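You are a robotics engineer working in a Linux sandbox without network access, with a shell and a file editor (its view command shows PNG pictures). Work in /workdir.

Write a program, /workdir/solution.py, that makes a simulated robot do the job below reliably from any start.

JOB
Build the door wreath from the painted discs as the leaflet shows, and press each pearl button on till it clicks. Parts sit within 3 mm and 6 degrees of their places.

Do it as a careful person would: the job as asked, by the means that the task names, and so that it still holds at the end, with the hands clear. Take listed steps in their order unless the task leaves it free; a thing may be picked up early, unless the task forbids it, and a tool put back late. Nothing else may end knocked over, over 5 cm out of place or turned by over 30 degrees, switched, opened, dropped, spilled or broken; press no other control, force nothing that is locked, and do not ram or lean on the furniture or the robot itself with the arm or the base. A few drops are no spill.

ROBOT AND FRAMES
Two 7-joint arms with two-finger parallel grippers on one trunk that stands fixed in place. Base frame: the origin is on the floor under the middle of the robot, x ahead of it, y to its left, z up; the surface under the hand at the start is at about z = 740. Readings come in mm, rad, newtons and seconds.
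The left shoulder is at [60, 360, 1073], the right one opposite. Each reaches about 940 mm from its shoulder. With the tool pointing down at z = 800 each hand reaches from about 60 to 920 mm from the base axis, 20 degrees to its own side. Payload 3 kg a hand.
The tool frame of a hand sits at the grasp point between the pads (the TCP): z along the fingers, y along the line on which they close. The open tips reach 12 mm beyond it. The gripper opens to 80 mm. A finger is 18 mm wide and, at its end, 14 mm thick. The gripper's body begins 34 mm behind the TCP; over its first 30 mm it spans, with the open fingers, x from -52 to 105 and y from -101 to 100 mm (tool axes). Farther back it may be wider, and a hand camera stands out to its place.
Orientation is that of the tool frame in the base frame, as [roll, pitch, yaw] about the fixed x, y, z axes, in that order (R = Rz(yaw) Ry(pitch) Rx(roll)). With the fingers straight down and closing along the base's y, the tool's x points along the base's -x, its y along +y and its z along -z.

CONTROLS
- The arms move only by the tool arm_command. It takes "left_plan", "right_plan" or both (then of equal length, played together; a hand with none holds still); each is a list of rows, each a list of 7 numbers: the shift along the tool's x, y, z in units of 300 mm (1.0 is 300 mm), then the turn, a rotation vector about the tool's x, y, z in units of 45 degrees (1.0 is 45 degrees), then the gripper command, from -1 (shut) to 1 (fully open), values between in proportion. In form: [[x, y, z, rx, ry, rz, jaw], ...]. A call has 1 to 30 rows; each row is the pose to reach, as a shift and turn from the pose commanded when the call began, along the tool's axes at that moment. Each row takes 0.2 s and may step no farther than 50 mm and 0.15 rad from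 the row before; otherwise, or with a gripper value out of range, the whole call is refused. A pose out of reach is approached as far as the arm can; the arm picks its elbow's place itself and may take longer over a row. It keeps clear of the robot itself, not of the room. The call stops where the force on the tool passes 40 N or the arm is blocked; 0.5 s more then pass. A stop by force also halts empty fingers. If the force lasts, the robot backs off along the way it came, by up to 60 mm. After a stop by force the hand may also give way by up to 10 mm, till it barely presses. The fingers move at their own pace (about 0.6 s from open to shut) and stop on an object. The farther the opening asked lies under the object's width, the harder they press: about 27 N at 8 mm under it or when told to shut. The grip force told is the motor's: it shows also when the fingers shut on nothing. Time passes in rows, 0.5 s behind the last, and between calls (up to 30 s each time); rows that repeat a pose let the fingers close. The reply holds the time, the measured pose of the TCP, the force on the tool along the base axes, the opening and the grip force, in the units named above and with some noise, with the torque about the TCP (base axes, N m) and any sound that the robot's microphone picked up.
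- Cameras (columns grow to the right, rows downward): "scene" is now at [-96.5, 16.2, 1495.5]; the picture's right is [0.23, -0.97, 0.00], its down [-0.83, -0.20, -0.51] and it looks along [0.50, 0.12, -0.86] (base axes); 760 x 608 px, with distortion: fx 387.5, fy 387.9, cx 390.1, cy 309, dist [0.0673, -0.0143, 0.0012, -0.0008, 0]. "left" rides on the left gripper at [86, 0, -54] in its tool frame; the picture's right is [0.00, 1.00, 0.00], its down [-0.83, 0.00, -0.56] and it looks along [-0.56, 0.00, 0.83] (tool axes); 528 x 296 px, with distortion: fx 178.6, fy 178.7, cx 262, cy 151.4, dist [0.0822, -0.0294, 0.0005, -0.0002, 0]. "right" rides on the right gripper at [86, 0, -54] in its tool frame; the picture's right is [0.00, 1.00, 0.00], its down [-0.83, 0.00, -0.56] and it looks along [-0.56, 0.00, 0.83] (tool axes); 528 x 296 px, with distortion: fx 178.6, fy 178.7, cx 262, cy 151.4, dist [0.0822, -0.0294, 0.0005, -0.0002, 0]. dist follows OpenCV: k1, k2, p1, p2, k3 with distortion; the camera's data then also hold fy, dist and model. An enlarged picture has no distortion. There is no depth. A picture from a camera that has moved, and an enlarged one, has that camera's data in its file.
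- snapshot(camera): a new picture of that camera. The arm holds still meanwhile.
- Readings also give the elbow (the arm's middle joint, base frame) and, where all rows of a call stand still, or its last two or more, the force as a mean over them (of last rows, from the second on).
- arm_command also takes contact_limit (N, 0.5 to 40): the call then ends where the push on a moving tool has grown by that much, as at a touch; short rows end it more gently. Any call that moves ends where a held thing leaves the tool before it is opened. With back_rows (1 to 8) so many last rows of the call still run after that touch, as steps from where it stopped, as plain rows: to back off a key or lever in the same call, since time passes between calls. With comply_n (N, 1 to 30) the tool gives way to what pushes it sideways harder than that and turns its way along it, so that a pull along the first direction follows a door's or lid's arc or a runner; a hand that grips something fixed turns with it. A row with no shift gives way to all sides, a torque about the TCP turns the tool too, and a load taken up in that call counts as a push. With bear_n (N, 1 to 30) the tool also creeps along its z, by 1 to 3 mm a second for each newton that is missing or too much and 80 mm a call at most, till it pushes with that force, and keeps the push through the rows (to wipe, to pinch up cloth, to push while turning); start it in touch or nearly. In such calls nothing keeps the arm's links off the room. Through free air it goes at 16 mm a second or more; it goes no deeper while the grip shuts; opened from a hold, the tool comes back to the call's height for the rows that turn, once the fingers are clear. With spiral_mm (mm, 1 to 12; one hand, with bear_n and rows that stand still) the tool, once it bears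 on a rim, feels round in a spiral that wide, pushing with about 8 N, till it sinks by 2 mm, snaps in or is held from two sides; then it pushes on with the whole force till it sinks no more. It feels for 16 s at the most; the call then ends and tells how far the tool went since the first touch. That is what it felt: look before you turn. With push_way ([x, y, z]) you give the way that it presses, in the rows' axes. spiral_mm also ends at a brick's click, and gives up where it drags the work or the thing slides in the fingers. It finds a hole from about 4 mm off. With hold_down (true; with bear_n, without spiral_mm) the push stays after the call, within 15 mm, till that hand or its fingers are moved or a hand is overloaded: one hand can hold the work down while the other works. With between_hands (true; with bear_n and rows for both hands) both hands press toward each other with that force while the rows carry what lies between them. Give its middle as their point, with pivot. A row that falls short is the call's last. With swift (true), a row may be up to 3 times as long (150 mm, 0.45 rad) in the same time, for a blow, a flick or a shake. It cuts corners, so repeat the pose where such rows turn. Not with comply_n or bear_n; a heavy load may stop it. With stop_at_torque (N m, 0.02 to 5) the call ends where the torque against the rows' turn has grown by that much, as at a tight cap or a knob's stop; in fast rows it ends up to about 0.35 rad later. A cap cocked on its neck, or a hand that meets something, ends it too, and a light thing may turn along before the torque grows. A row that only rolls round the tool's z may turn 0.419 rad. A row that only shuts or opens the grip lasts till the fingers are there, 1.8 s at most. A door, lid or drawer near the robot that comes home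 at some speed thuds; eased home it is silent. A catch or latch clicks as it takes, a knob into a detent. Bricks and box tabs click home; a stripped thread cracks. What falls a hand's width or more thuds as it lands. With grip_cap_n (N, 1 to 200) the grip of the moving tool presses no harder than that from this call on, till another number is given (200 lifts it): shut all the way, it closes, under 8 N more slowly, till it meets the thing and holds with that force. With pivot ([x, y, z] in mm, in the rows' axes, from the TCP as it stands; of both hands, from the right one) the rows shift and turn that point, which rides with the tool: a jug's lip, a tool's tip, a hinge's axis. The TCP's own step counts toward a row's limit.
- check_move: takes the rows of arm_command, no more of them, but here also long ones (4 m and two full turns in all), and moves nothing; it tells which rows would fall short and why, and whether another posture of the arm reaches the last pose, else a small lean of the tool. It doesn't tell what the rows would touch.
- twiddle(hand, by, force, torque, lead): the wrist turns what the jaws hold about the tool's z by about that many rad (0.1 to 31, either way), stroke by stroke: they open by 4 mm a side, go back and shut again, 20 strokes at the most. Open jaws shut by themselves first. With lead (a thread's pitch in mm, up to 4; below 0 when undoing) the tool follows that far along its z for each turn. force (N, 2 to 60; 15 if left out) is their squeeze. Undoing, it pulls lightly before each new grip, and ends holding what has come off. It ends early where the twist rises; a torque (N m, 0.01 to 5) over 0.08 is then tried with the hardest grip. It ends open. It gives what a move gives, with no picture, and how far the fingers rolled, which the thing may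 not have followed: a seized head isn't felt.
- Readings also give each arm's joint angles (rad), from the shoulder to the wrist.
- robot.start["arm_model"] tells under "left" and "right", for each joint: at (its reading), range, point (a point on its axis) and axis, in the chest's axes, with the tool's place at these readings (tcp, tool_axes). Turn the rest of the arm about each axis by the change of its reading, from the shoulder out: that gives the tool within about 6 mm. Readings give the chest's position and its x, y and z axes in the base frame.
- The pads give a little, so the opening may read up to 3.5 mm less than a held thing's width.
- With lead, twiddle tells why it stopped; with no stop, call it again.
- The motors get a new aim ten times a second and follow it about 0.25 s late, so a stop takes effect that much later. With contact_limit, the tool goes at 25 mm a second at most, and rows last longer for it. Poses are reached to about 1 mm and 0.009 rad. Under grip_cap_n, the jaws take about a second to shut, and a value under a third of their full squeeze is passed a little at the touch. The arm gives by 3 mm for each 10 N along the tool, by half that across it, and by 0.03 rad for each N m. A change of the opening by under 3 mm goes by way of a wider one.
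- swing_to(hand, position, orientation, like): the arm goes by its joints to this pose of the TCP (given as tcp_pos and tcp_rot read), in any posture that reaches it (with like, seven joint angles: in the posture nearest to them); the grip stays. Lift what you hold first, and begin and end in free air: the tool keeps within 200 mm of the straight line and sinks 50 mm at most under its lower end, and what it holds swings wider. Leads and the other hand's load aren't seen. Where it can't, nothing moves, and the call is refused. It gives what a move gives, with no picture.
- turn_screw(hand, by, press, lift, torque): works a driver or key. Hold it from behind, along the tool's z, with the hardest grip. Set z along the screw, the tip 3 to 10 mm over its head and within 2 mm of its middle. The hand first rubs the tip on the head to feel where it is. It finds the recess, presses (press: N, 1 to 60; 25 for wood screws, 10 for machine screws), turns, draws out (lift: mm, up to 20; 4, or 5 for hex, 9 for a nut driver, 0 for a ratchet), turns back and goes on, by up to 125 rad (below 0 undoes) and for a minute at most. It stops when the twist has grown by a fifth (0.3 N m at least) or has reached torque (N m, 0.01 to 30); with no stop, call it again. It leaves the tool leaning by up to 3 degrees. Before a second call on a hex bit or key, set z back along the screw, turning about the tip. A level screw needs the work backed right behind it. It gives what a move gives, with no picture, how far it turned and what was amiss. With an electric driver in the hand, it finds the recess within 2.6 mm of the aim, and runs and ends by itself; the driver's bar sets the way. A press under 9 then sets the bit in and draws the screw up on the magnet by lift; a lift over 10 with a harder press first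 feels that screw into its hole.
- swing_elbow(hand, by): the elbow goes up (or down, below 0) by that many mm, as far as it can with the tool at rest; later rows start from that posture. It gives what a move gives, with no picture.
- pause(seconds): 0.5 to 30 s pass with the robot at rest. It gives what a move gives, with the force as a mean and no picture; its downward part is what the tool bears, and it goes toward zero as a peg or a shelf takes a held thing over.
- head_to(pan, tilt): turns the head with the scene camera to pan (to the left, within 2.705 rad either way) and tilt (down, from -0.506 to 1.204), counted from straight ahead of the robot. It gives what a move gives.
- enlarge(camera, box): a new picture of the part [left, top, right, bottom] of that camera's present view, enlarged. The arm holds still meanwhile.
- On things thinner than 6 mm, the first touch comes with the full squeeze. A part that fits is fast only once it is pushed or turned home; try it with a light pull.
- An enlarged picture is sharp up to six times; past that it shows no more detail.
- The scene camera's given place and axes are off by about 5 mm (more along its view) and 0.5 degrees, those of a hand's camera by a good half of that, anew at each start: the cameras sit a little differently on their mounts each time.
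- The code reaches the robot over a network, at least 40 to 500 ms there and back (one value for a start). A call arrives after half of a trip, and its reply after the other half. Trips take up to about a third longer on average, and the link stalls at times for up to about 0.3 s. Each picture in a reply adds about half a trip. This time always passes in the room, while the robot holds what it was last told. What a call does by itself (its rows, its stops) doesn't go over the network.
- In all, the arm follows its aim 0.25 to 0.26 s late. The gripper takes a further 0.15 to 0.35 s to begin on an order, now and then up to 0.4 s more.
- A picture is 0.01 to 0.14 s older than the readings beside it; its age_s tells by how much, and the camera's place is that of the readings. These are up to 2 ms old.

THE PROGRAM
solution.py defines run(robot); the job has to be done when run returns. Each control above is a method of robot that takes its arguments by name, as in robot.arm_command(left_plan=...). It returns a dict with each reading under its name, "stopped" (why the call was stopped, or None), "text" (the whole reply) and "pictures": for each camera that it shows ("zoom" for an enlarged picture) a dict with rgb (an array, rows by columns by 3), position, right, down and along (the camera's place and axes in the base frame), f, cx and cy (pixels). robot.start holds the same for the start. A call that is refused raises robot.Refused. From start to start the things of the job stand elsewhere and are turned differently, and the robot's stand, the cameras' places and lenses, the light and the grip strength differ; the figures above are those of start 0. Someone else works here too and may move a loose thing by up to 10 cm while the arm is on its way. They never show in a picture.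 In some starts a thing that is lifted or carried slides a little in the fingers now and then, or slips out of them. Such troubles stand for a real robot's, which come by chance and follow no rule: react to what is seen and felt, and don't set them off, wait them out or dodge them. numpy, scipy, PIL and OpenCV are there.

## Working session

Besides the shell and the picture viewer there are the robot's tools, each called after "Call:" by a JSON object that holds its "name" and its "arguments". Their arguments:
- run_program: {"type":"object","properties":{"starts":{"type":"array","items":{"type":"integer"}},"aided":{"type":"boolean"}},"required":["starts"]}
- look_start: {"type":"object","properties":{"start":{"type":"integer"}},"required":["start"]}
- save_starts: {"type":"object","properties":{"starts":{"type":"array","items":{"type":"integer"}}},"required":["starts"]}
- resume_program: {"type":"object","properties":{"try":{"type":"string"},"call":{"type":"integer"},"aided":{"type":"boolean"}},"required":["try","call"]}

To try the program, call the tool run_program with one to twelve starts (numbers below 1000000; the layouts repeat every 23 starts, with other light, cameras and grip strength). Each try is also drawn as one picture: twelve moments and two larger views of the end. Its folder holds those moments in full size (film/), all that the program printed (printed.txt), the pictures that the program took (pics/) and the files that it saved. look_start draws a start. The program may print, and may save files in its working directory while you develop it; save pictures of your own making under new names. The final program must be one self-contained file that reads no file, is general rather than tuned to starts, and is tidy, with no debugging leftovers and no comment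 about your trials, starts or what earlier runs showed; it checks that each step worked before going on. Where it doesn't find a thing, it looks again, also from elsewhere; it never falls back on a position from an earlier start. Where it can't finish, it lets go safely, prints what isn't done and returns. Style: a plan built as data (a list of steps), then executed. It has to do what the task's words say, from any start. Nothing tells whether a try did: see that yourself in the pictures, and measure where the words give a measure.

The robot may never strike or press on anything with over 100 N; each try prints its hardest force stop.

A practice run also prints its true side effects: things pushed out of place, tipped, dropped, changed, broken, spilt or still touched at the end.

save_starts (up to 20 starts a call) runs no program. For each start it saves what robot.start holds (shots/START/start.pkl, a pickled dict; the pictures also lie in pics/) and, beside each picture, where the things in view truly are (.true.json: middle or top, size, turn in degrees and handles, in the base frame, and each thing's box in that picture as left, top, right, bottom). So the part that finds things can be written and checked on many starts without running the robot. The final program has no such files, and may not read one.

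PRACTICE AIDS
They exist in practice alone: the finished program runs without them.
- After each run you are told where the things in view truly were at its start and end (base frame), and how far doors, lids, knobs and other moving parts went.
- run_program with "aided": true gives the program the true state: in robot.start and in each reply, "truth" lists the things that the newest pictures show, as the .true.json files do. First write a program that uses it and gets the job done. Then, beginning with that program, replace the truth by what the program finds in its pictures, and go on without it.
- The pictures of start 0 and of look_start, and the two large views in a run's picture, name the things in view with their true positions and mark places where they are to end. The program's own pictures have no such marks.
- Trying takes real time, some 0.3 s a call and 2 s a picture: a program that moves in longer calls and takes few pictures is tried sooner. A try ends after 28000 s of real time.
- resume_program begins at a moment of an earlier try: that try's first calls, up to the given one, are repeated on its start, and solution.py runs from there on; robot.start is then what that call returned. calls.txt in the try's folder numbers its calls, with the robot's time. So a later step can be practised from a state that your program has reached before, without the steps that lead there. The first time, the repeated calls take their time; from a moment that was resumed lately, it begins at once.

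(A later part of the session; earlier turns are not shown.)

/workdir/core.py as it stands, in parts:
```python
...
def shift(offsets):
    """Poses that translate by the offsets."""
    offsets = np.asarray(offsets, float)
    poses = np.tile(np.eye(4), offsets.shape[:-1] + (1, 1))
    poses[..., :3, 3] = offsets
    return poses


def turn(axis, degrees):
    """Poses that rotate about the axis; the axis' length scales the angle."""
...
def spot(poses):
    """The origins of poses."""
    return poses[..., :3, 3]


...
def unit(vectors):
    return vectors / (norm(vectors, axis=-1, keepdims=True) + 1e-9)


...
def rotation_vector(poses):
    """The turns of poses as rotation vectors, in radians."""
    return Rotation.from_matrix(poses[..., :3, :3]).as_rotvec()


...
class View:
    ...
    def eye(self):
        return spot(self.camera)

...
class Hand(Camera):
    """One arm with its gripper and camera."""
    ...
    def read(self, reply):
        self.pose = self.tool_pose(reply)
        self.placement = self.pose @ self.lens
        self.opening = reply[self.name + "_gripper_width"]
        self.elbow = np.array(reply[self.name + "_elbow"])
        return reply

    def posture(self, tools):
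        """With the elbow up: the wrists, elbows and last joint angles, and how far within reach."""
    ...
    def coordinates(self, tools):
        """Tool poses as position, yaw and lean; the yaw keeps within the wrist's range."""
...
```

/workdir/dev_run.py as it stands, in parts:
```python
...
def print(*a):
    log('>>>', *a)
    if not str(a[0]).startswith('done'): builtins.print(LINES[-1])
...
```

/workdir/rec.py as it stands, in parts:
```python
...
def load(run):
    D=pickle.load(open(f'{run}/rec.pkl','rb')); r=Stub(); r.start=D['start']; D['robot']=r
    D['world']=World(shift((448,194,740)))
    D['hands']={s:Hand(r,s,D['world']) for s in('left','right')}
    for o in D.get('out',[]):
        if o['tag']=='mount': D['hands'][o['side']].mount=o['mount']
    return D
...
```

```bash
cd /workdir; head -40 runs/009_start0/log.txt; cat > calls.py <<'EOF'
import pickle,sys,glob,numpy as np
np.set_printoptions(precision=2,suppress=True,linewidth=220)
D=pickle.load(open(glob.glob(f'runs/{int(sys.argv[1]):03d}_*')[0]+'/rec.pkl','rb')); a,b=int(sys.argv[2]),int(sys.argv[3]); n=0
for name,k,c in D['log']:
    if not isinstance(c,str): n+=1
    if a<=n<=b:
        if name=='enlarge': print(n,name,k); continue
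        if isinstance(c,str): print(n,name,'REFUSED',c); continue
        s='left' if 'left_plan' in k or k.get('hand')=='left' else 'right'; P=k.get(s+'_plan')
        print(n,name,s,len(P) if P else '',np.array(P[-1])*[300,300,300,45,45,45,1] if P else '',{x:y for x,y in k.items() if 'plan' not in x},c['clock'],c[s+'_tcp_pos'],c[s+'_tcp_rot'],'w',c[s+'_gripper_width'],'F',c[s+'_wrist_force'],'J',c[s+'_joint angles'],'E',c[s+'_elbow'],c['stopped'] or '')
        if len(sys.argv)>4: print('    ',c['text'][:int(sys.argv[4])])
EOF
python3 calls.py 9 1 35
```

```text
[0 0s] survey 
[5 6s]    find_ring  [460.7 202.1 740. ] yaw 0.2 fit 0.79
[7 8s]    fixture  [459.1 197.  740. ] yaw 0.2 fit 0.80
[10 11s]    fixture  [459.1 196.9 740. ] yaw 0.2 fit 0.79
[10 11s]    fixture  [651.7 201.5 740. ] yaw 0.2 fit 0.66
[11 11s]    find_ring  [459.4 203.7 740. ] yaw 0.3 fit 0.80
[14 11s]    fixture  [466.5 515.2 740. ] yaw 0.3 fit 0.72
[14 11s]    fixture  [ 468.3 -113.8  740. ] yaw 0.2 fit 0.69
[15 11s]    sightings red disc scene 1 [466.4 449.6 756.1] tilt 0 fit 0.91 TRUE pink flower disc err [10.4  9.6  0.1] tilt 0
[16 11s]    sightings red disc scene 1 [569.1 580.3 756.6] tilt 1 fit 0.88 TRUE red flower disc err [10.1 10.3  0.6] tilt 0
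[17 11s]    sightings red disc scene 1 [362.8 579.  756.2] tilt 0 fit 0.84 TRUE violet flower disc err [9.8 9.  0.2] tilt 0
[18 11s]    sightings red disc scene 1 [827.5 778.9 753.5] tilt 9 fit 0.21 true?
[18 11s]    hue 0.35 0.16 cast -0.02 -0.02 TRUE pink flower disc err [10.5  9.7  0.2] tilt 0
[18 11s]    hue 0.99 -0.13 cast -0.02 -0.02 TRUE red flower disc err [10.8 10.9  0.2] tilt 0
[18 11s]    hue 0.22 0.41 cast -0.02 -0.02 TRUE violet flower disc err [9.9 9.1 0.2] tilt 0
[19 11s]    sightings white disc scene 1 [468.2 -50.2 755.7] tilt 0 fit 0.92 TRUE blue flower disc err [12.2  9.8 -0.3] tilt 0
[19 11s]    hue -0.35 0.24 cast -0.02 -0.03 TRUE blue flower disc err [11.8  9.8  0.2] tilt 0
[20 11s]    sightings white disc scene 1 [ 571.6 -179.6  755.9] tilt 0 fit 0.91 TRUE white flower disc err [12.6 10.4 -0.1] tilt 0
[21 11s]    sightings white disc scene 1 [ 365.7 -180.5  755.2] tilt 0 fit 0.89 TRUE yellow flower disc err [12.7  9.5 -0.8] tilt 0
[21 11s]    hue -0.01 -0.03 cast -0.02 -0.02 TRUE white flower disc err [12.4 10.4  0.2] tilt 0
[21 11s]    hue 0.12 -0.76 cast -0.02 -0.02 TRUE yellow flower disc err [12.1  9.8  0.2] tilt 0
[23 18s]    calibrate pink disc [458.2 436.7 745.1] yaw -1.6 fit 0.92
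[25 22s]    calibrate pink disc [459.7 440.6 745.9] yaw -1.6 fit 0.89
[28 29s]    calibrate pink disc [459.7 437.1 746.2] yaw -3.0 fit 0.89
[31 33s]    calibrate pink disc [457.4 434.9 746.4] yaw -2.1 fit 0.88
[32 35s] >>> picture 2, short spacer at 150 degrees from the hanger: the left hand did not arrive: None
[32 35s] survey 
[33 35s] >>> picture 2, short spacer at 150 degrees from the hanger: the left hand did not arrive: None
[33 35s] survey 
[34 36s] >>> picture 2, short spacer at 150 degrees from the hanger: the left hand did not arrive: None
[34 36s] survey 
[35 37s] >>> picture 2, short spacer at 150 degrees from the hanger: the left hand did not arrive: None
[35 37s] survey 
[36 38s] >>> picture 2, short spacer at 150 degrees from the hanger: the left hand did not arrive: None
[36 38s] survey 
[37 39s] >>> picture 2, short spacer at 150 degrees from the hanger: the left hand did not arrive: None
[37 39s] survey 
[38 40s] >>> picture 2, short spacer at 150 degrees from the hanger: the left hand did not arrive: None
[38 40s] survey 
[39 41s] >>> picture 2, short spacer at 150 degrees from the hanger: the left hand did not arrive: None
1 arm_command left 8 [216.44 140.21 -59.84   0.02  -0.     0.02   1.  ] {} 2.9 [440.7, 360.1, 1093.0] [-3.142, 0.0, 3.142] w 80.0 F [0.2, 0.9, -0.8] J [0.042, -0.536, -0.038, 2.541, -0.021, 1.138, 0.017] E [-28.9, 365.4, 1389.0] 
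2 arm_command right 5 [123.57 -69.56 -15.67  -0.02  -0.    -0.02   1.  ] {} 4.6 [439.1, -359.5, 1092.8] [3.14, 0.004, 3.142] w 79.9 F [0.4, 0.7, -1.1] J [0.028, -0.543, -0.024, 2.548, -0.012, 1.134, 0.012] E [-33.9, -364.0, 1385.2] 
3 head_to right   {'pan': 0.19831231874227562, 'tilt': 0.867737941022506} 5.8 [439.5, -359.4, 1092.9] [3.142, 0.0, -3.141] w 79.9 F [-0.3, -0.1, 0.3] J [0.028, -0.539, -0.023, 2.543, -0.014, 1.138, 0.014] E [-31.5, -364.2, 1388.6] 
4 enlarge {'camera': 'scene', 'box': [0, 0, 760, 608]}
5 enlarge {'camera': 'scene', 'box': [228, 222, 494, 435]}
6 head_to right   {'pan': 0.32844525326840746, 'tilt': 0.9258171328986433} 7.8 [439.5, -359.3, 1093.0] [3.142, 0.0, -3.141] w 79.9 F [0.1, 0.3, -1.0] J [0.028, -0.539, -0.023, 2.543, -0.012, 1.138, 0.014] E [-31.5, -364.2, 1388.6] 
7 enlarge {'camera': 'scene', 'box': [0, 0, 760, 608]}
8 arm_command left 4 [ 50.65 129.92   0.05   0.02  -0.     0.02   1.  ] {} 9.9 [389.2, 489.9, 1092.9] [-3.138, 0.002, 3.142] w 80.0 F [0.1, -0.1, 0.4] J [-0.103, -0.649, -0.244, 2.606, -0.155, 1.173, -0.239] E [-66.2, 367.7, 1373.6] 
9 arm_command right 4 [  49.15 -130.48   -0.6     0.09    0.23    0.02    1.  ] {} 11.3 [390.5, -490.2, 1093.4] [3.138, 0.001, 3.141] w 79.9 F [0.1, 0.0, 0.4] J [-0.115, -0.642, -0.232, 2.602, -0.147, 1.173, -0.248] E [-68.3, -364.2, 1373.2] 
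10 enlarge {'camera': 'scene', 'box': [0, 0, 760, 608]}
11 enlarge {'camera': 'scene', 'box': [263, 202, 525, 412]}
12 enlarge {'camera': 'scene', 'box': [122, 137, 409, 367]}
13 enlarge {'camera': 'scene', 'box': [258, 171, 550, 405]}
14 enlarge {'camera': 'scene', 'box': [394, 190, 741, 468]}
15 enlarge {'camera': 'scene', 'box': [240, 228, 367, 329]}
16 enlarge {'camera': 'scene', 'box': [214, 190, 340, 291]}
17 enlarge {'camera': 'scene', 'box': [173, 245, 300, 346]}
18 enlarge {'camera': 'scene', 'box': [199, 123, 326, 225]}
19 enlarge {'camera': 'scene', 'box': [435, 279, 561, 381]}
20 enlarge {'camera': 'scene', 'box': [496, 260, 623, 361]}
21 enlarge {'camera': 'scene', 'box': [489, 334, 616, 436]}
22 arm_command left 6 [-97.78 -27.44 207.49   5.01  19.6  -29.73   1.  ] {} 18.2 [488.7, 462.3, 885.9] [3.136, -0.348, -2.615] w 80.0 F [0.1, 0.2, 1.0] J [-0.052, 0.168, -0.209, 2.346, 0.143, 0.974, 0.161] E [192.2, 381.8, 1373.5] 
23 enlarge {'camera': 'left', 'box': [109, 51, 415, 223]}
24 arm_command left 10 [ 11.71 -10.05  87.49   5.53 -26.97 -60.43   1.  ] {} 21.8 [456.8, 434.1, 807.4] [3.14, 0.175, -1.574] w 80.0 F [-0.6, -0.1, -0.3] J [0.175, 0.209, -0.356, 2.697, -0.428, 0.241, 1.81] E [204.6, 362.5, 1367.5] 
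25 enlarge {'camera': 'left', 'box': [101, 61, 421, 240]}
26 arm_command left 11 [ 7.52 17.75 -5.95 15.64 -9.09 58.01  1.  ] {} 27.1 [439.2, 426.1, 811.8] [-3.136, 0.351, -2.62] w 80.0 F [-0.4, 0.2, 0.2] J [1.328, 0.641, -1.087, 2.676, 1.922, 0.302, -0.979] E [182.5, 165.3, 1304.1] 
27 swing_elbow left   {'hand': 'left', 'by': 86.79735278138787} 29.0 [439.4, 426.5, 811.6] [-3.138, 0.349, -2.618] w 80.0 F [-0.8, 0.0, -0.3] J [0.583, 0.351, -0.501, 2.494, 2.487, -0.07, -1.841] E [228.2, 297.3, 1344.0] 
28 enlarge {'camera': 'left', 'box': [113, 67, 412, 234]}
29 arm_command left 8 [-109.26   51.49  -21.6    15.21    0.07   42.32    1.  ] {} 31.9 [495.7, 518.0, 869.1] [3.142, 0.347, 2.878] w 80.0 F [0.4, -0.5, 0.2] J [-1.356, 0.634, 1.152, 2.197, 2.286, -0.494, -3.049] E [178.3, 552.2, 1309.9] 
30 swing_elbow left   {'hand': 'left', 'by': 93.71706833632197} 33.1 [495.2, 518.0, 868.6] [3.142, 0.347, 2.878] w 80.0 F [-0.1, 0.4, -0.7] J [-1.265, 0.555, 1.007, 2.159, 2.524, -0.442, -3.271] E [188.2, 533.0, 1316.3] 
31 enlarge {'camera': 'left', 'box': [0, 0, 358, 201]}
32 arm_command left 13 [-73.96  -9.93  85.86   6.78  42.36 -76.82   1.  ] {} 34.6 [512.6, 510.7, 863.5] [-2.99, 0.231, 3.138] w 80.0 F [0.7, 0.6, 0.3] J [-1.023, 0.6, 0.737, 1.962, 2.848, -0.574, -3.337] E [226.5, 527.5, 1295.3] 
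33 arm_command left 6 [  66.73  -58.87 -245.38   -8.67   13.19   -1.21    1.  ] {} 35.4 [511.3, 510.4, 865.2] [-2.99, 0.23, -3.137] w 80.0 F [0.3, -1.2, -0.4] J [-1.026, 0.592, 0.74, 1.969, 2.852, -0.572, -3.33] E [228.7, 523.3, 1303.0] 
34 arm_command left 6 [  66.26  -57.29 -243.62   -8.62   13.17   -0.74    1.  ] {} 36.4 [509.1, 510.7, 867.8] [-2.99, 0.23, -3.137] w 80.0 F [-0.7, -0.2, 0.4] J [-1.037, 0.583, 0.747, 1.977, 2.855, -0.574, -3.334] E [220.8, 525.4, 1302.3] 
35 arm_command left 6 [  64.71  -57.14 -240.57   -8.62   13.17   -0.74    1.  ] {} 37.2 [507.9, 509.7, 869.8] [-2.999, 0.229, -3.138] w 80.0 F [-0.2, -0.7, -0.4] J [-1.031, 0.572, 0.745, 1.984, 2.852, -0.574, -3.323] E [220.8, 520.6, 1306.1] 
```

```bash
cd /workdir; cat > t7.py <<'EOF'
import pickle,glob,sys
from core import *
np.set_printoptions(precision=2,suppress=True,linewidth=220)
for run in sys.argv[1:]:
    D=pickle.load(open(glob.glob(f'runs/{int(run):03d}_*')[0]+'/rec.pkl','rb'))
    class R: start=D['start']
    if run==sys.argv[1]: print(R.start['arm_model']['left'])
    H={s:Hand(R,s,None) for s in('left','right')}; t=0
    for i,e in enumerate(D['log']):
        name,k,c=e[:3]
        if name=='enlarge' or isinstance(c,str): continue
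        s='left' if 'left_plan' in k or k.get('hand')=='left' else 'right'; h=H[s]; h.read(c); w,el,tw,sp=h.posture(h.pose)
        f=h.pose[:3,2]; fore=unit(w-el); J=np.array(c[s+'_joint angles'])
        if norm(w-h.shoulder)<370 or abs(J[4])>1: print(run,i+1,name[:5],s,h.coordinates(h.pose).round(),'reach %.0f'%norm(w-h.shoulder),'J',J,'dE %.0f'%norm(el-h.elbow),'rows',len(k.get(s+'_plan',[])),'dt %.1f'%(c['clock']-t))
        t=c['clock']
EOF
python3 t7.py 8 9 | cut -c1-1500; ls old; ls runs/007_start0 runs/006_start0 runs/005_start0
```

```text
{'at': [0.15045, 0.22811, 0.08604, 1.87169, -0.02251, 1.04283, 0.24557], 'range': [[-2.86234, 2.86234], [-1.72788, 1.72788], [-2.86234, 2.86234], [0.10472, 3.03687], [-2.86234, 2.86234], [-0.57596, 3.12414], [-3.64774, 2.07694]], 'point': [[60.0, 360.0, 0.0], [60.0, 360.0, 0.0], [130.6, 349.3, 307.8], [208.7, 330.3, 289.2], [571.2, 241.3, 167.0], [571.2, 241.3, 167.0], [656.6, 219.9, 60.0]], 'axis': [[0.0, 0.0, -1.0], [0.1499, 0.9887, 0.0], [-0.2236, 0.0339, -0.9741], [0.2321, 0.9725, -0.0194], [-0.8378, 0.2101, 0.5039], [0.2432, 0.97, 0.0], [0.0, 0.0, 1.0]], 'slides': [False, False, False, False, False, False, False], 'tcp': [656.6, 219.9, -40.0], 'tool_axes': [[-1.0, 0.0, 0.0], [0.0, 1.0, 0.0], [0.0, 0.0, -1.0]]}
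8 2 arm_c right [ 389. -491. 1093.    0.    0.   -0.] reach 350 J [-0.13 -0.64 -0.22  2.61 -0.14  1.17 -0.26] dE 50 rows 6 dt 2.1
8 3 arm_c left [ 389.  490. 1092.   -0.   -0.   -0.] reach 348 J [-0.13 -0.65 -0.22  2.61 -0.14  1.16 -0.26] dE 49 rows 9 dt 2.4
8 16 arm_c right [364. -70. 869. 105.  19.   5.] reach 308 J [ 0.21  0.02  0.56  2.69  0.86  0.38 -1.87] dE 4 rows 3 dt 1.7
8 22 arm_c right [ 375. -198.  994.  120.   -9.   -5.] reach 295 J [ 0.17 -0.53  0.39  2.79  0.02  0.85 -1.59] dE 64 rows 6 dt 2.9
8 39 arm_c right [ 401. -476. 1088.    7.   -0.   -0.] reach 350 J [-0.45 -0.61  0.11  2.61  0.07  1.14 -0.51] dE 22 rows 20 dt 6.6
8 40 arm_c right [ 390. -490. 1092.   -0.   -0.   -0.] reach 349 J [-0.49 -0.63  0.1   2.61  0.07  1.16 -0.43] dE 19 rows 1 dt 0.9
8 43 arm_c left [445. 432. 806.  15.   5. -20.] reach 261 J [ 1.35  0.75 -1.16  2.68  2.    0.5  -1.29] dE 270 rows 12 dt 5.3
8 44 swing left [445. 433. 806.  15.   5. -20.] reach 261 J [ 0.69  0.35 -0.62  2.57  2.2   0.08 -1.79] dE 110 rows 0 dt 1.7
8 46 arm_c left [ 469.  439.  900. -108.   -2.    7.] reach 357 J [ 1.48  0.29 -1.63  2.57  0.44  0.77 -2.4 ] dE 95 rows 20 dt 6.0
8 54 arm_c left [ 460.  436.  807. -179.    0.   10.] reach 360 J [ 0.26  0.25 -0.4   2.57  0.14  0.52 -3.4 ] dE 35 rows 5 dt 1.9
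8 56 arm_c left [ 373.  188.  996. -119.    9.   -5.] reach 298 J [ 0.54 -0.49  0.03  2.77 -0.21  0.87 -1.38] dE 6 rows 9 dt 2.7
8 59 arm_c left [380. 598. 994. -90.  10.   0.] reach 316 J [-0.04 -0.44 -0.57  2.69 -0.53  0.81 -1.77] dE 77 rows 10 dt 3.1
8 60 swing left [380. 598. 994. -90.  10.   0.] reach 315 J [-0.26 -0.41 -0.35  2.71 -0.41  0.77 -1.86] dE 45 rows 0 dt 1.2
8 95 arm_c left [334. 445. 812.  31. -10.  17.] reach 277 J [-0.05  0.04 -0.27  2.84  0.15  0.61  0.07] dE 6 rows 7 dt 2.5
8 97 arm_c left [ 320.  442.  816. -113.  -14.   15.] reach 257 J [-0.1  -0.01 -0.24  2.9   0.24  0.59 -2.54] dE 3 rows 20 dt 4.9
8 98 arm_c left [ 319.  440.  816. -134.  -14.   14.] reach 254 J [-0.1  -0.02 -0.25  2.91  0.26  0.58 -2.93] dE 2 rows 3 dt 1.2
8 110 arm_c left [ 389.  489. 1093.    0.    0.    0.] reach 349 J [-0.03 -0.66 -0.3   2.6  -0.2   1.18 -0.19] dE 68 rows 15 dt 4.0
8 111 arm_c right [ 364. -337.  810.    0.    0.   20.] reach 295 J [-0.36  0.09  0.41  2.78 -0.02  0.62  0.07] dE 12 rows 8 dt 2.5
8 113 arm_c right [ 347. -346.  816.  135.   14.   14.] reach 258 J [-0.47  0.    0.46  2.88  0.45  0.56 -2.79] dE 6 rows 19 dt 4.6
8 117 arm_c right [ 458. -185.  826.   90.    0.   -0.] reach 347 J [ 0.09  0.2   0.29  2.62 -0.18  0.33 -1.03] dE 23 rows 11 dt 3.1
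8 128 arm_c right [304. -39. 817.  90. -10.   0.] reach 347 J [ 0.98  0.18 -0.05  2.62 -0.2   0.49 -0.46] dE 1 rows 3 dt 1.6
8 130 arm_c right [307. -58. 820. 180.  -0.  10.] reach 329 J [ 0.63  0.15  0.23  2.67  0.21  0.45 -2.49] dE 10 rows 13 dt 3.5
8 133 arm_c right [ 385. -448. 1095.    0.    0.   -0.] reach 337 J [-0.38 -0.7   0.1   2.65  0.07  1.19 -0.33] dE 24 rows 20 dt 4.6
8 134 arm_c right [ 390. -490. 1093.    0.    0.   -0.] reach 350 J [-0.41 -0.62  0.04  2.61  0.02  1.16 -0.4 ] dE 8 rows 1 dt 0.9
9 2 arm_c right [ 439. -360. 1093.    0.    0.   -0.] reach 368 J [ 0.03 -0.54 -0.02  2.55 -0.01  1.13  0.01] dE 4 rows 5 dt 1.7
9 3 head_ right [ 440. -359. 1093.    0.   -0.   -0.] reach 369 J [ 0.03 -0.54 -0.02  2.54 -0.01  1.14  0.01] dE 5 rows 0 dt 1.2
9 6 head_ right [ 440. -359. 1093.    0.   -0.   -0.] reach 369 J [ 0.03 -0.54 -0.02  2.54 -0.01  1.14  0.01] dE 5 rows 0 dt 2.0
9 8 arm_c left [ 389.  490. 1093.    0.   -0.   -0.] reach 349 J [-0.1  -0.65 -0.24  2.61 -0.15  1.17 -0.24] dE 54 rows 4 dt 2.1
9 9 arm_c right [ 390. -490. 1093.   -0.    0.   -0.] reach 351 J [-0.12 -0.64 -0.23  2.6  -0.15  1.17 -0.25] dE 51 rows 4 dt 1.4
9 24 arm_c left [457. 434. 807.  90.  10.   0.] reach 319 J [ 0.17  0.21 -0.36  2.7  -0.43  0.24  1.81] dE 19 rows 10 dt 3.6
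9 26 arm_c left [439. 426. 812.  30.  10. -18.] reach 261 J [ 1.33  0.64 -1.09  2.68  1.92  0.3  -0.98] dE 241 rows 11 dt 5.3
9 27 swing left [439. 426. 812.  30.  10. -17.] reach 261 J [ 0.58  0.35 -0.5   2.49  2.49 -0.07 -1.84] dE 106 rows 0 dt 1.9
9 29 arm_c left [496. 518. 869. -15.  -5. -19.] reach 328 J [-1.36  0.63  1.15  2.2   2.29 -0.49 -3.05] dE 167 rows 8 dt 2.9
9 30 swing left [495. 518. 869. -15.  -5. -19.] reach 328 J [-1.26  0.56  1.01  2.16  2.52 -0.44 -3.27] dE 147 rows 0 dt 1.2
9 32 arm_c left [513. 511. 864.  -1.  -9. -13.] reach 361 J [-1.02  0.6   0.74  1.96  2.85 -0.57 -3.34] dE 151 rows 13 dt 1.5
9 33 arm_c left [511. 510. 865.  -1.  -9. -13.] reach 359 J [-1.03  0.59  0.74  1.97  2.85 -0.57 -3.33] dE 147 rows 6 dt 0.8
9 34 arm_c left [509. 511. 868.  -1.  -9. -13.] reach 357 J [-1.04  0.58  0.75  1.98  2.85 -0.57 -3.33] dE 149 rows 6 dt 1.0
9 35 arm_c left [508. 510. 870.  -1.  -8. -13.] reach 355 J [-1.03  0.57  0.74  1.98  2.85 -0.57 -3.32] dE 145 rows 6 dt 0.8
9 36 arm_c left [506. 510. 872.  -1.  -8. -13.] reach 353 J [-1.04  0.56  0.75  1.99  2.85 -0.58 -3.33] dE 147 rows 6 dt 0.9
9 37 arm_c left [504. 509. 874.  -1.  -8. -13.] reach 350 J [-1.05  0.55  0.76  2.    2.86 -0.57 -3.33] dE 147 rows 6 dt 0.8
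9 38 arm_c left [503. 508. 877.  -1.  -8. -14.] reach 349 J [-1.06  0.55  0.77  2.01  2.86 -0.57 -3.33] dE 147 rows 6 dt 0.8
9 39 arm_c left [502. 508. 879.  -1.  -8. -13.] reach 347 J [-1.05  0.54  0.77  2.02  2.86 -0.57 -3.32] dE 144 rows 6 dt 0.9
9 40 arm_c left [501. 508. 881.  -1.  -8. -13.] reach 345 J [-1.06  0.53  0.77  2.02  2.86 -0.57 -3.33] dE 144 rows 6 dt 0.8
9 41 arm_c left [499. 508. 884.  -1.  -8. -13.] reach 344 J [-1.07  0.52  0.78  2.03  2.87 -0.57 -3.33] dE 146 rows 6 dt 0.9
9 42 arm_c left [498. 508. 885.  -0.  -7. -13.] reach 342 J [-1.06  0.51  0.78  2.03  2.87 -0.57 -3.31] dE 142 rows 6 dt 0.8
9 43 arm_c left [496. 507. 887.  -0.  -7. -13.] reach 340 J [-1.07  0.5   0.78  2.04  2.87 -0.57 -3.32] dE 145 rows 6 dt 0.8
9 44 arm_c left [495. 508. 889.  -0.  -7. -14.] reach 338 J [-1.08  0.49  0.79  2.05  2.88 -0.56 -3.32] dE 144 rows 6 dt 0.9
9 45 arm_c left [494. 507. 891.  -0.  -7. -14.] reach 336 J [-1.09  0.48  0.8   2.05  2.88 -0.57 -3.32] dE 141 rows 6 dt 0.8
9 46 arm_c left [493. 506. 893.  -1.  -6. -13.] reach 335 J [-1.09  0.47  0.8   2.06  2.87 -0.57 -3.31] dE 142 rows 6 dt 0.9
cal0.npy
cal2.npy
exp.py
fit0.py
lib0.py
m1.py
m2.py
m3.py
m4.py
m5.py
m6.py
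showv.py
src_v1
util.py
views0.pkl
views1.pkl
views2.pkl
runs/005_start0:
calls.txt
film
film.png
pics
printed.txt
solution.py

runs/006_start0:
calls.txt
film
film.png
pics
printed.txt
solution.py
views.pkl

runs/007_start0:
calls.txt
film
film.png
pics
printed.txt
solution.py
views.pkl
```

```bash
cd /workdir; cat > t8.py <<'EOF'
import pickle,glob,sys
from core import *
np.set_printoptions(precision=2,suppress=True,linewidth=220)
class Arm:
    def __init__(s,start,side):
        m=start['arm_model'][side]; s.at=np.array(m['at']); s.range=np.array(m['range']); s.pt=np.array(m['point'])+start['chest position']; s.ax=unit(np.array(m['axis']))
        s.tool=shift(np.add(m['tcp'],start['chest position'])); s.tool[:3,:3]=np.array(m['tool_axes']).T
    def fk(s,q):
        T=np.eye(4); P=[];A=[]
        R=shift(s.pt)@turn(s.ax,np.degrees(q-s.at))@shift(-s.pt)
        for i in range(7):
            P.append(T[:3,:3]@s.pt[i]+T[:3,3]); A.append(T[:3,:3]@s.ax[i]); T=T@R[i]
        T=T@s.tool; P=np.array(P);A=np.array(A)
        return T,np.vstack([np.cross(A,spot(T)-P).T/1000,A.T]),P
    def track(s,q,poses,W=np.ones(7),gain=0,ref=None,trace=False):
        for g in poses:
            for it in range(6):
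                T,J,_=s.fk(q); e=np.r_[(spot(g)-spot(T))/1000,rotation_vector(g@inv(T))]
                Jw=J*W; pin=Jw.T@inv(J@Jw.T+1e-5*np.eye(6)); q=q+pin@e*(0.5 if it<3 else 1)
                if gain and it<3: d=gain*(ref-q); q=q+d-pin@(J@d)
            if trace: print('     ',q)
        return q
def calls(runs):
  for run in runs:
    D=pickle.load(open(glob.glob(f'runs/{int(run):03d}_*')[0]+'/rec.pkl','rb')); st=D['start']
    A={s:Arm(st,s) for s in('left','right')}; prev=st
    for i,e in enumerate(D['log']):
        name,k,c=e[:3]
        if name=='enlarge' or isinstance(c,str): continue
        if name=='arm_command':
            s='left' if 'left_plan' in k else 'right'; q0=np.array(prev[s+'_joint angles']); q1=np.array(c[s+'_joint angles']); a=A[s]
            rows=np.array(k[s+'_plan']); poses=a.fk(q0)[0]@shift(rows[:,:3]*300)@turn(rows[:,3:6],45)
            if norm(spot(poses[-1])-spot(a.fk(q1)[0]))<8: yield run,i+1,s,a,q0,q1,poses,c['clock']-prev['clock']
        prev=c
if __name__=='__main__':
  for run,i,s,a,q0,q1,poses,dt in calls(sys.argv[1:]):
    q=a.track(q0,poses,trace=(run,i)==('9',26)); n=np.linalg.svd(a.fk(q1)[1])[2][-1]
    print(run,i,s,len(poses),'dt %.1f'%(dt-.2*len(poses)),'true',q1,'pinv',q,'null err %.2f'%norm(q-q1), 'pull',(q1-q))
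EOF
python3 t8.py 8 9
```

```text
8 2 right 6 dt 0.9 true [-0.13 -0.64 -0.22  2.61 -0.14  1.17 -0.26] pinv [-0.13 -0.64 -0.22  2.6  -0.14  1.17 -0.25] null err 0.01 pull [-0.   -0.   -0.    0.    0.   -0.   -0.01]
8 3 left 9 dt 0.6 true [-0.13 -0.65 -0.22  2.61 -0.14  1.16 -0.26] pinv [-0.13 -0.64 -0.22  2.61 -0.14  1.17 -0.25] null err 0.01 pull [-0.   -0.01  0.    0.01  0.   -0.01 -0.01]
8 8 right 11 dt 1.6 true [0.21 0.17 0.23 2.44 0.88 0.64 0.99] pinv [0.21 0.17 0.22 2.45 0.88 0.64 0.99] null err 0.01 pull [ 0.   -0.    0.01 -0.    0.   -0.    0.  ]
8 10 right 8 dt 1.0 true [ 0.88  0.35 -0.21  2.44 -0.3   0.31  1.49] pinv [ 0.88  0.35 -0.21  2.44 -0.31  0.31  1.5 ] null err 0.01 pull [-0. -0.  0.  0.  0.  0. -0.]
8 12 right 20 dt 0.9 true [-0.41  0.56  0.87  2.41 -0.27  0.39 -1.35] pinv [-0.42  0.56  0.87  2.41 -0.26  0.4  -1.35] null err 0.01 pull [ 0.   -0.   -0.    0.   -0.01 -0.01  0.01]
8 13 right 1 dt 0.6 true [-0.48  0.61  0.91  2.4  -0.29  0.42 -1.48] pinv [-0.47  0.6   0.91  2.41 -0.29  0.41 -1.47] null err 0.02 pull [-0.01  0.01  0.01 -0.    0.    0.01 -0.01]
8 16 right 3 dt 1.1 true [ 0.21  0.02  0.56  2.69  0.86  0.38 -1.87] pinv [ 0.21  0.02  0.55  2.69  0.87  0.39 -1.87] null err 0.02 pull [-0.    0.    0.01  0.   -0.   -0.01  0.  ]
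8 18 right 5 dt 0.9 true [ 0.22  0.46  0.42  2.05  0.23  0.76 -1.93] pinv [ 0.22  0.46  0.42  2.06  0.24  0.74 -1.93] null err 0.02 pull [-0.01  0.    0.01 -0.   -0.01  0.02  0.01]
8 20 right 3 dt 0.9 true [ 0.12  0.45  0.42  2.27  0.22  0.64 -2.29] pinv [ 0.11  0.46  0.43  2.26  0.19  0.65 -2.26] null err 0.04 pull [ 0.01 -0.   -0.01  0.    0.03 -0.01 -0.02]
8 22 right 6 dt 1.7 true [ 0.17 -0.53  0.39  2.79  0.02  0.85 -1.59] pinv [ 0.15 -0.54  0.4   2.79  0.04  0.85 -1.61] null err 0.03 pull [ 0.02  0.01 -0.01 -0.   -0.02 -0.    0.02]
8 32 right 6 dt 3.3 true [ 0.04  0.11  0.26  2.17 -0.23  0.76 -2.15] pinv [ 0.02  0.12  0.28  2.17 -0.24  0.76 -2.15] null err 0.03 pull [ 0.02 -0.01 -0.02  0.    0.01  0.   -0.  ]
8 39 right 20 dt 2.6 true [-0.45 -0.61  0.11  2.61  0.07  1.14 -0.51] pinv [-0.45 -0.61  0.11  2.61  0.07  1.14 -0.51] null err 0.01 pull [-0.  0.  0. -0. -0. -0.  0.]
8 40 right 1 dt 0.7 true [-0.49 -0.63  0.1   2.61  0.07  1.16 -0.43] pinv [-0.49 -0.63  0.1   2.61  0.07  1.16 -0.43] null err 0.01 pull [ 0. -0. -0.  0. -0. -0.  0.]
8 41 left 6 dt 0.6 true [-0.08  0.15 -0.15  2.37  0.15  0.97  0.19] pinv [-0.07  0.15 -0.15  2.37  0.15  0.97  0.19] null err 0.01 pull [-0.01 -0.    0.   -0.    0.    0.01  0.  ]
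8 43 left 12 dt 2.9 true [ 1.35  0.75 -1.16  2.68  2.    0.5  -1.29] pinv [ 0.09  0.31 -0.17  2.44  2.82 -0.05 -2.62] null err 2.37 pull [ 1.26  0.44 -0.99  0.24 -0.83  0.56  1.33]
8 46 left 20 dt 2.0 true [ 1.48  0.29 -1.63  2.57  0.44  0.77 -2.4 ] pinv [ 0.57 -0.04 -0.76  2.59 -0.03  0.71 -2.05] null err 1.43 pull [ 0.91  0.33 -0.86 -0.02  0.47  0.06 -0.35]
8 47 left 10 dt 0.7 true [ 0.73  0.52 -0.89  2.35  0.56  0.92 -3.48] pinv [ 0.74  0.52 -0.89  2.35  0.56  0.91 -3.49] null err 0.02 pull [-0.01  0.    0.01 -0.   -0.    0.01  0.  ]
8 50 left 3 dt 0.9 true [ 0.42  0.07 -0.38  2.54  0.04  0.88 -3.14] pinv [ 0.44  0.08 -0.4   2.53  0.06  0.89 -3.15] null err 0.03 pull [-0.02 -0.01  0.02  0.01 -0.01 -0.01  0.01]
8 52 left 5 dt 0.9 true [ 0.13  0.   -0.62  2.48  0.02  1.02 -3.11] pinv [ 0.16 -0.01 -0.65  2.49  0.01  1.01 -3.11] null err 0.04 pull [-0.03  0.01  0.02 -0.01  0.01  0.01 -0.  ]
8 54 left 5 dt 0.9 true [ 0.26  0.25 -0.4   2.57  0.14  0.52 -3.4 ] pinv [ 0.26  0.25 -0.41  2.57  0.16  0.52 -3.42] null err 0.03 pull [-0.01  0.    0.01  0.   -0.02 -0.    0.02]
8 56 left 9 dt 0.9 true [ 0.54 -0.49  0.03  2.77 -0.21  0.87 -1.38] pinv [ 0.51 -0.47  0.05  2.76 -0.2   0.87 -1.39] null err 0.05 pull [ 0.03 -0.01 -0.02  0.01 -0.02 -0.    0.01]
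8 59 left 10 dt 1.1 true [-0.04 -0.44 -0.57  2.69 -0.53  0.81 -1.77] pinv [-0.05 -0.46 -0.56  2.7  -0.54  0.81 -1.77] null err 0.02 pull [ 0.01  0.01 -0.01 -0.01  0.01  0.01 -0.01]
8 69 left 6 dt 2.3 true [-0.07  0.19 -0.3   2.08 -0.08  0.75 -2.4 ] pinv [-0.08  0.19 -0.3   2.09 -0.08  0.74 -2.4 ] null err 0.01 pull [ 0.    0.   -0.   -0.    0.    0.   -0.01]
8 78 left 9 dt 2.6 true [ 0.27 -0.02  0.06  2.36 -0.1   0.63 -2.73] pinv [ 0.29 -0.03  0.05  2.36 -0.09  0.64 -2.74] null err 0.03 pull [-0.02  0.01  0.01 -0.   -0.01 -0.01  0.01]
8 85 left 7 dt 1.9 true [ 0.21  0.42 -0.16  2.34 -0.25  0.28 -2.03] pinv [ 0.23  0.43 -0.17  2.34 -0.23  0.28 -2.05] null err 0.04 pull [-0.02 -0.    0.02  0.   -0.02 -0.    0.02]
8 87 left 20 dt 0.9 true [ 0.4   0.44 -0.35  2.19  0.28  0.56 -0.42] pinv [ 0.4   0.44 -0.36  2.2   0.29  0.55 -0.42] null err 0.01 pull [-0.    0.01  0.   -0.01 -0.01  0.01 -0.  ]
8 88 left 1 dt 0.8 true [ 0.37  0.49 -0.32  2.19  0.32  0.5  -0.45] pinv [ 0.38  0.5  -0.32  2.19  0.32  0.5  -0.45] null err 0.01 pull [-0.01 -0.    0.    0.    0.   -0.    0.  ]
8 90 left 3 dt 0.8 true [ 0.27  0.4  -0.39  2.32  0.32  0.47 -0.63] pinv [ 0.25  0.4  -0.37  2.32  0.31  0.47 -0.62] null err 0.03 pull [ 0.02 -0.   -0.02  0.    0.01  0.   -0.01]
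8 92 left 13 dt 0.9 true [ 0.56  0.48 -0.67  2.31  0.6   0.53  0.73] pinv [ 0.56  0.48 -0.67  2.31  0.6   0.53  0.73] null err 0.01 pull [ 0.    0.   -0.   -0.    0.   -0.    0.01]
8 95 left 7 dt 1.1 true [-0.05  0.04 -0.27  2.84  0.15  0.61  0.07] pinv [-0.04  0.04 -0.28  2.84  0.15  0.61  0.08] null err 0.01 pull [-0.01  0.    0.01 -0.    0.    0.   -0.01]
8 97 left 20 dt 0.9 true [-0.1  -0.01 -0.24  2.9   0.24  0.59 -2.54] pinv [-0.09 -0.01 -0.25  2.89  0.24  0.59 -2.54] null err 0.01 pull [-0.01 -0.    0.01  0.   -0.    0.   -0.  ]
8 98 left 3 dt 0.6 true [-0.1  -0.02 -0.25  2.91  0.26  0.58 -2.93] pinv [-0.1  -0.02 -0.25  2.9   0.26  0.59 -2.94] null err 0.01 pull [-0.   -0.    0.    0.   -0.   -0.01  0.01]
8 100 left 10 dt 0.9 true [ 0.04  0.38 -0.71  2.43 -0.81  0.34 -1.15] pinv [ 0.01  0.37 -0.68  2.42 -0.85  0.35 -1.12] null err 0.06 pull [ 0.03  0.01 -0.03  0.    0.04 -0.01 -0.03]
8 103 left 20 dt 0.9 true [-0.07  0.27 -0.52  2.52 -0.32  0.28  0.69] pinv [-0.06  0.27 -0.53  2.53 -0.32  0.29  0.69] null err 0.01 pull [-0.01  0.    0.   -0.    0.   -0.    0.  ]
8 104 left 8 dt 0.6 true [-0.33  0.42 -0.39  2.39  0.09  0.25  0.81] pinv [-0.34  0.42 -0.39  2.4   0.09  0.24  0.81] null err 0.02 pull [ 0.01 -0.   -0.01 -0.    0.01  0.01 -0.01]
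8 106 left 4 dt 0.9 true [-0.38  0.63 -0.23  1.92  0.23  0.62  0.83] pinv [-0.39  0.63 -0.22  1.92  0.22  0.62  0.83] null err 0.02 pull [ 0.01  0.   -0.01  0.    0.   -0.    0.  ]
8 108 left 3 dt 0.8 true [-0.18  0.63 -0.39  1.98  0.12  0.53  1.25] pinv [-0.15  0.64 -0.41  1.98  0.14  0.53  1.24] null err 0.05 pull [-0.03 -0.01  0.02  0.   -0.03 -0.01  0.01]
8 110 left 15 dt 1.0 true [-0.03 -0.66 -0.3   2.6  -0.2   1.18 -0.19] pinv [-0.03 -0.66 -0.31  2.6  -0.2   1.18 -0.2 ] null err 0.01 pull [-0.   -0.    0.01  0.   -0.    0.    0.  ]
8 111 right 8 dt 0.9 true [-0.36  0.09  0.41  2.78 -0.02  0.62  0.07] pinv [-0.4   0.09  0.45  2.78 -0.03  0.63  0.08] null err 0.05 pull [ 0.04 -0.   -0.04  0.    0.01 -0.   -0.01]
8 113 right 19 dt 0.8 true [-0.47  0.    0.46  2.88  0.45  0.56 -2.79] pinv [-0.51  0.    0.5   2.88  0.46  0.56 -2.8 ] null err 0.06 pull [ 0.04 -0.   -0.04 -0.   -0.01 -0.    0.01]
8 115 right 5 dt 1.0 true [-0.26  0.26  0.59  2.52 -0.08  0.55 -2.47] pinv [-0.19  0.25  0.53  2.52 -0.06  0.54 -2.5 ] null err 0.10 pull [-0.07  0.01  0.06  0.   -0.03  0.01  0.03]
8 117 right 11 dt 0.9 true [ 0.09  0.2   0.29  2.62 -0.18  0.33 -1.03] pinv [ 0.09  0.2   0.29  2.61 -0.17  0.34 -1.03] null err 0.01 pull [-0.   -0.   -0.    0.   -0.   -0.01  0.  ]
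8 119 right 5 dt 1.6 true [ 0.18  0.56  0.35  2.02 -0.34  0.61 -1.33] pinv [ 0.19  0.57  0.35  2.02 -0.33  0.61 -1.33] null err 0.01 pull [-0.   -0.    0.    0.   -0.01  0.    0.  ]
8 121 right 13 dt 0.9 true [-0.13  0.65  0.65  2.03 -0.61  0.67 -2.75] pinv [-0.11  0.64  0.64  2.03 -0.61  0.67 -2.73] null err 0.03 pull [-0.02  0.01  0.01 -0.   -0.    0.   -0.01]
8 124 right 6 dt 1.0 true [ 0.48  0.38  0.39  2.37 -0.04  0.53 -2.25] pinv [ 0.47  0.38  0.4   2.37 -0.02  0.54 -2.27] null err 0.02 pull [ 0.01  0.01 -0.01 -0.   -0.01 -0.01  0.01]
8 126 right 11 dt 1.7 true [ 0.86  0.33  0.07  2.44 -0.05  0.38 -0.85] pinv [ 0.9   0.33  0.04  2.44 -0.03  0.38 -0.87] null err 0.05 pull [-0.04 -0.    0.03 -0.   -0.02  0.    0.01]
8 128 right 3 dt 1.0 true [ 0.98  0.18 -0.05  2.62 -0.2   0.49 -0.46] pinv [ 1.    0.19 -0.06  2.61 -0.19  0.49 -0.46] null err 0.02 pull [-0.01 -0.    0.01  0.   -0.   -0.    0.  ]
8 130 right 13 dt 0.9 true [ 0.63  0.15  0.23  2.67  0.21  0.45 -2.49] pinv [ 0.59  0.15  0.27  2.67  0.21  0.44 -2.48] null err 0.05 pull [ 0.04 -0.   -0.03  0.    0.    0.   -0.  ]
8 132 right 20 dt 0.8 true [ 0.27 -0.59  0.4   2.53  0.28  1.25 -1.  ] pinv [ 0.24 -0.6   0.43  2.52  0.29  1.26 -1.02] null err 0.05 pull [ 0.03  0.01 -0.03  0.   -0.01 -0.01  0.02]
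8 133 right 20 dt 0.6 true [-0.38 -0.7   0.1   2.65  0.07  1.19 -0.33] pinv [-0.37 -0.7   0.09  2.65  0.06  1.19 -0.32] null err 0.02 pull [-0.01  0.    0.01 -0.01  0.01  0.   -0.01]
8 134 right 1 dt 0.7 true [-0.41 -0.62  0.04  2.61  0.02  1.16 -0.4 ] pinv [-0.42 -0.63  0.04  2.61  0.03  1.16 -0.4 ] null err 0.01 pull [ 0.    0.   -0.01  0.   -0.   -0.   -0.  ]
9 1 left 8 dt 1.3 true [ 0.04 -0.54 -0.04  2.54 -0.02  1.14  0.02] pinv [ 0.04 -0.54 -0.04  2.54 -0.02  1.13  0.02] null err 0.01 pull [-0.  0.  0. -0.  0.  0. -0.]
9 2 right 5 dt 0.7 true [ 0.03 -0.54 -0.02  2.55 -0.01  1.13  0.01] pinv [ 0.03 -0.54 -0.03  2.54 -0.01  1.14  0.01] null err 0.01 pull [-0.   -0.01  0.    0.01  0.   -0.    0.  ]
9 8 left 4 dt 1.3 true [-0.1  -0.65 -0.24  2.61 -0.15  1.17 -0.24] pinv [-0.1  -0.64 -0.24  2.6  -0.16  1.17 -0.24] null err 0.01 pull [-0. -0. -0.  0.  0.  0. -0.]
9 9 right 4 dt 0.6 true [-0.12 -0.64 -0.23  2.6  -0.15  1.17 -0.25] pinv [-0.11 -0.64 -0.23  2.6  -0.15  1.18 -0.24] null err 0.01 pull [-0.   -0.   -0.    0.    0.   -0.   -0.01]
9 22 left 6 dt 5.7 true [-0.05  0.17 -0.21  2.35  0.14  0.97  0.16] pinv [-0.05  0.17 -0.21  2.35  0.15  0.97  0.16] null err 0.01 pull [-0.  0.  0. -0. -0. -0.  0.]
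9 24 left 10 dt 1.6 true [ 0.17  0.21 -0.36  2.7  -0.43  0.24  1.81] pinv [ 0.18  0.21 -0.36  2.69 -0.43  0.24  1.82] null err 0.01 pull [-0.   -0.   -0.    0.   -0.    0.   -0.01]
      [ 0.18  0.11 -0.36  2.71 -0.43  0.33  1.79]
      [ 0.17  0.1  -0.36  2.73 -0.48  0.28  1.72]
      [ 0.16  0.1  -0.38  2.75 -0.55  0.23  1.66]
      [ 0.16  0.09 -0.39  2.77 -0.64  0.19  1.61]
      [ 0.16  0.09 -0.42  2.78 -0.75  0.14  1.59]
      [ 0.17  0.1  -0.46  2.78 -0.89  0.1   1.59]
      [ 0.19  0.11 -0.5   2.77 -1.07  0.06  1.62]
      [ 0.21  0.12 -0.56  2.75 -1.28  0.02  1.7 ]
      [ 0.24  0.14 -0.6   2.71 -1.55 -0.01  1.84]
      [ 0.22  0.16 -0.58  2.66 -1.86 -0.03  2.04]
      [ 0.06  0.25 -0.37  2.56 -2.19 -0.01  2.43]
9 26 left 11 dt 3.1 true [ 1.33  0.64 -1.09  2.68  1.92  0.3  -0.98] pinv [ 0.06  0.25 -0.37  2.56 -2.19 -0.01  2.43] null err 5.56 pull [ 1.27  0.4  -0.71  0.11  4.12  0.32 -3.41]
9 29 left 8 dt 1.3 true [-1.36  0.63  1.15  2.2   2.29 -0.49 -3.05] pinv [-1.37  0.64  1.16  2.2   2.26 -0.5  -3.02] null err 0.04 pull [ 0.01 -0.01 -0.01 -0.01  0.03  0.   -0.02]
```

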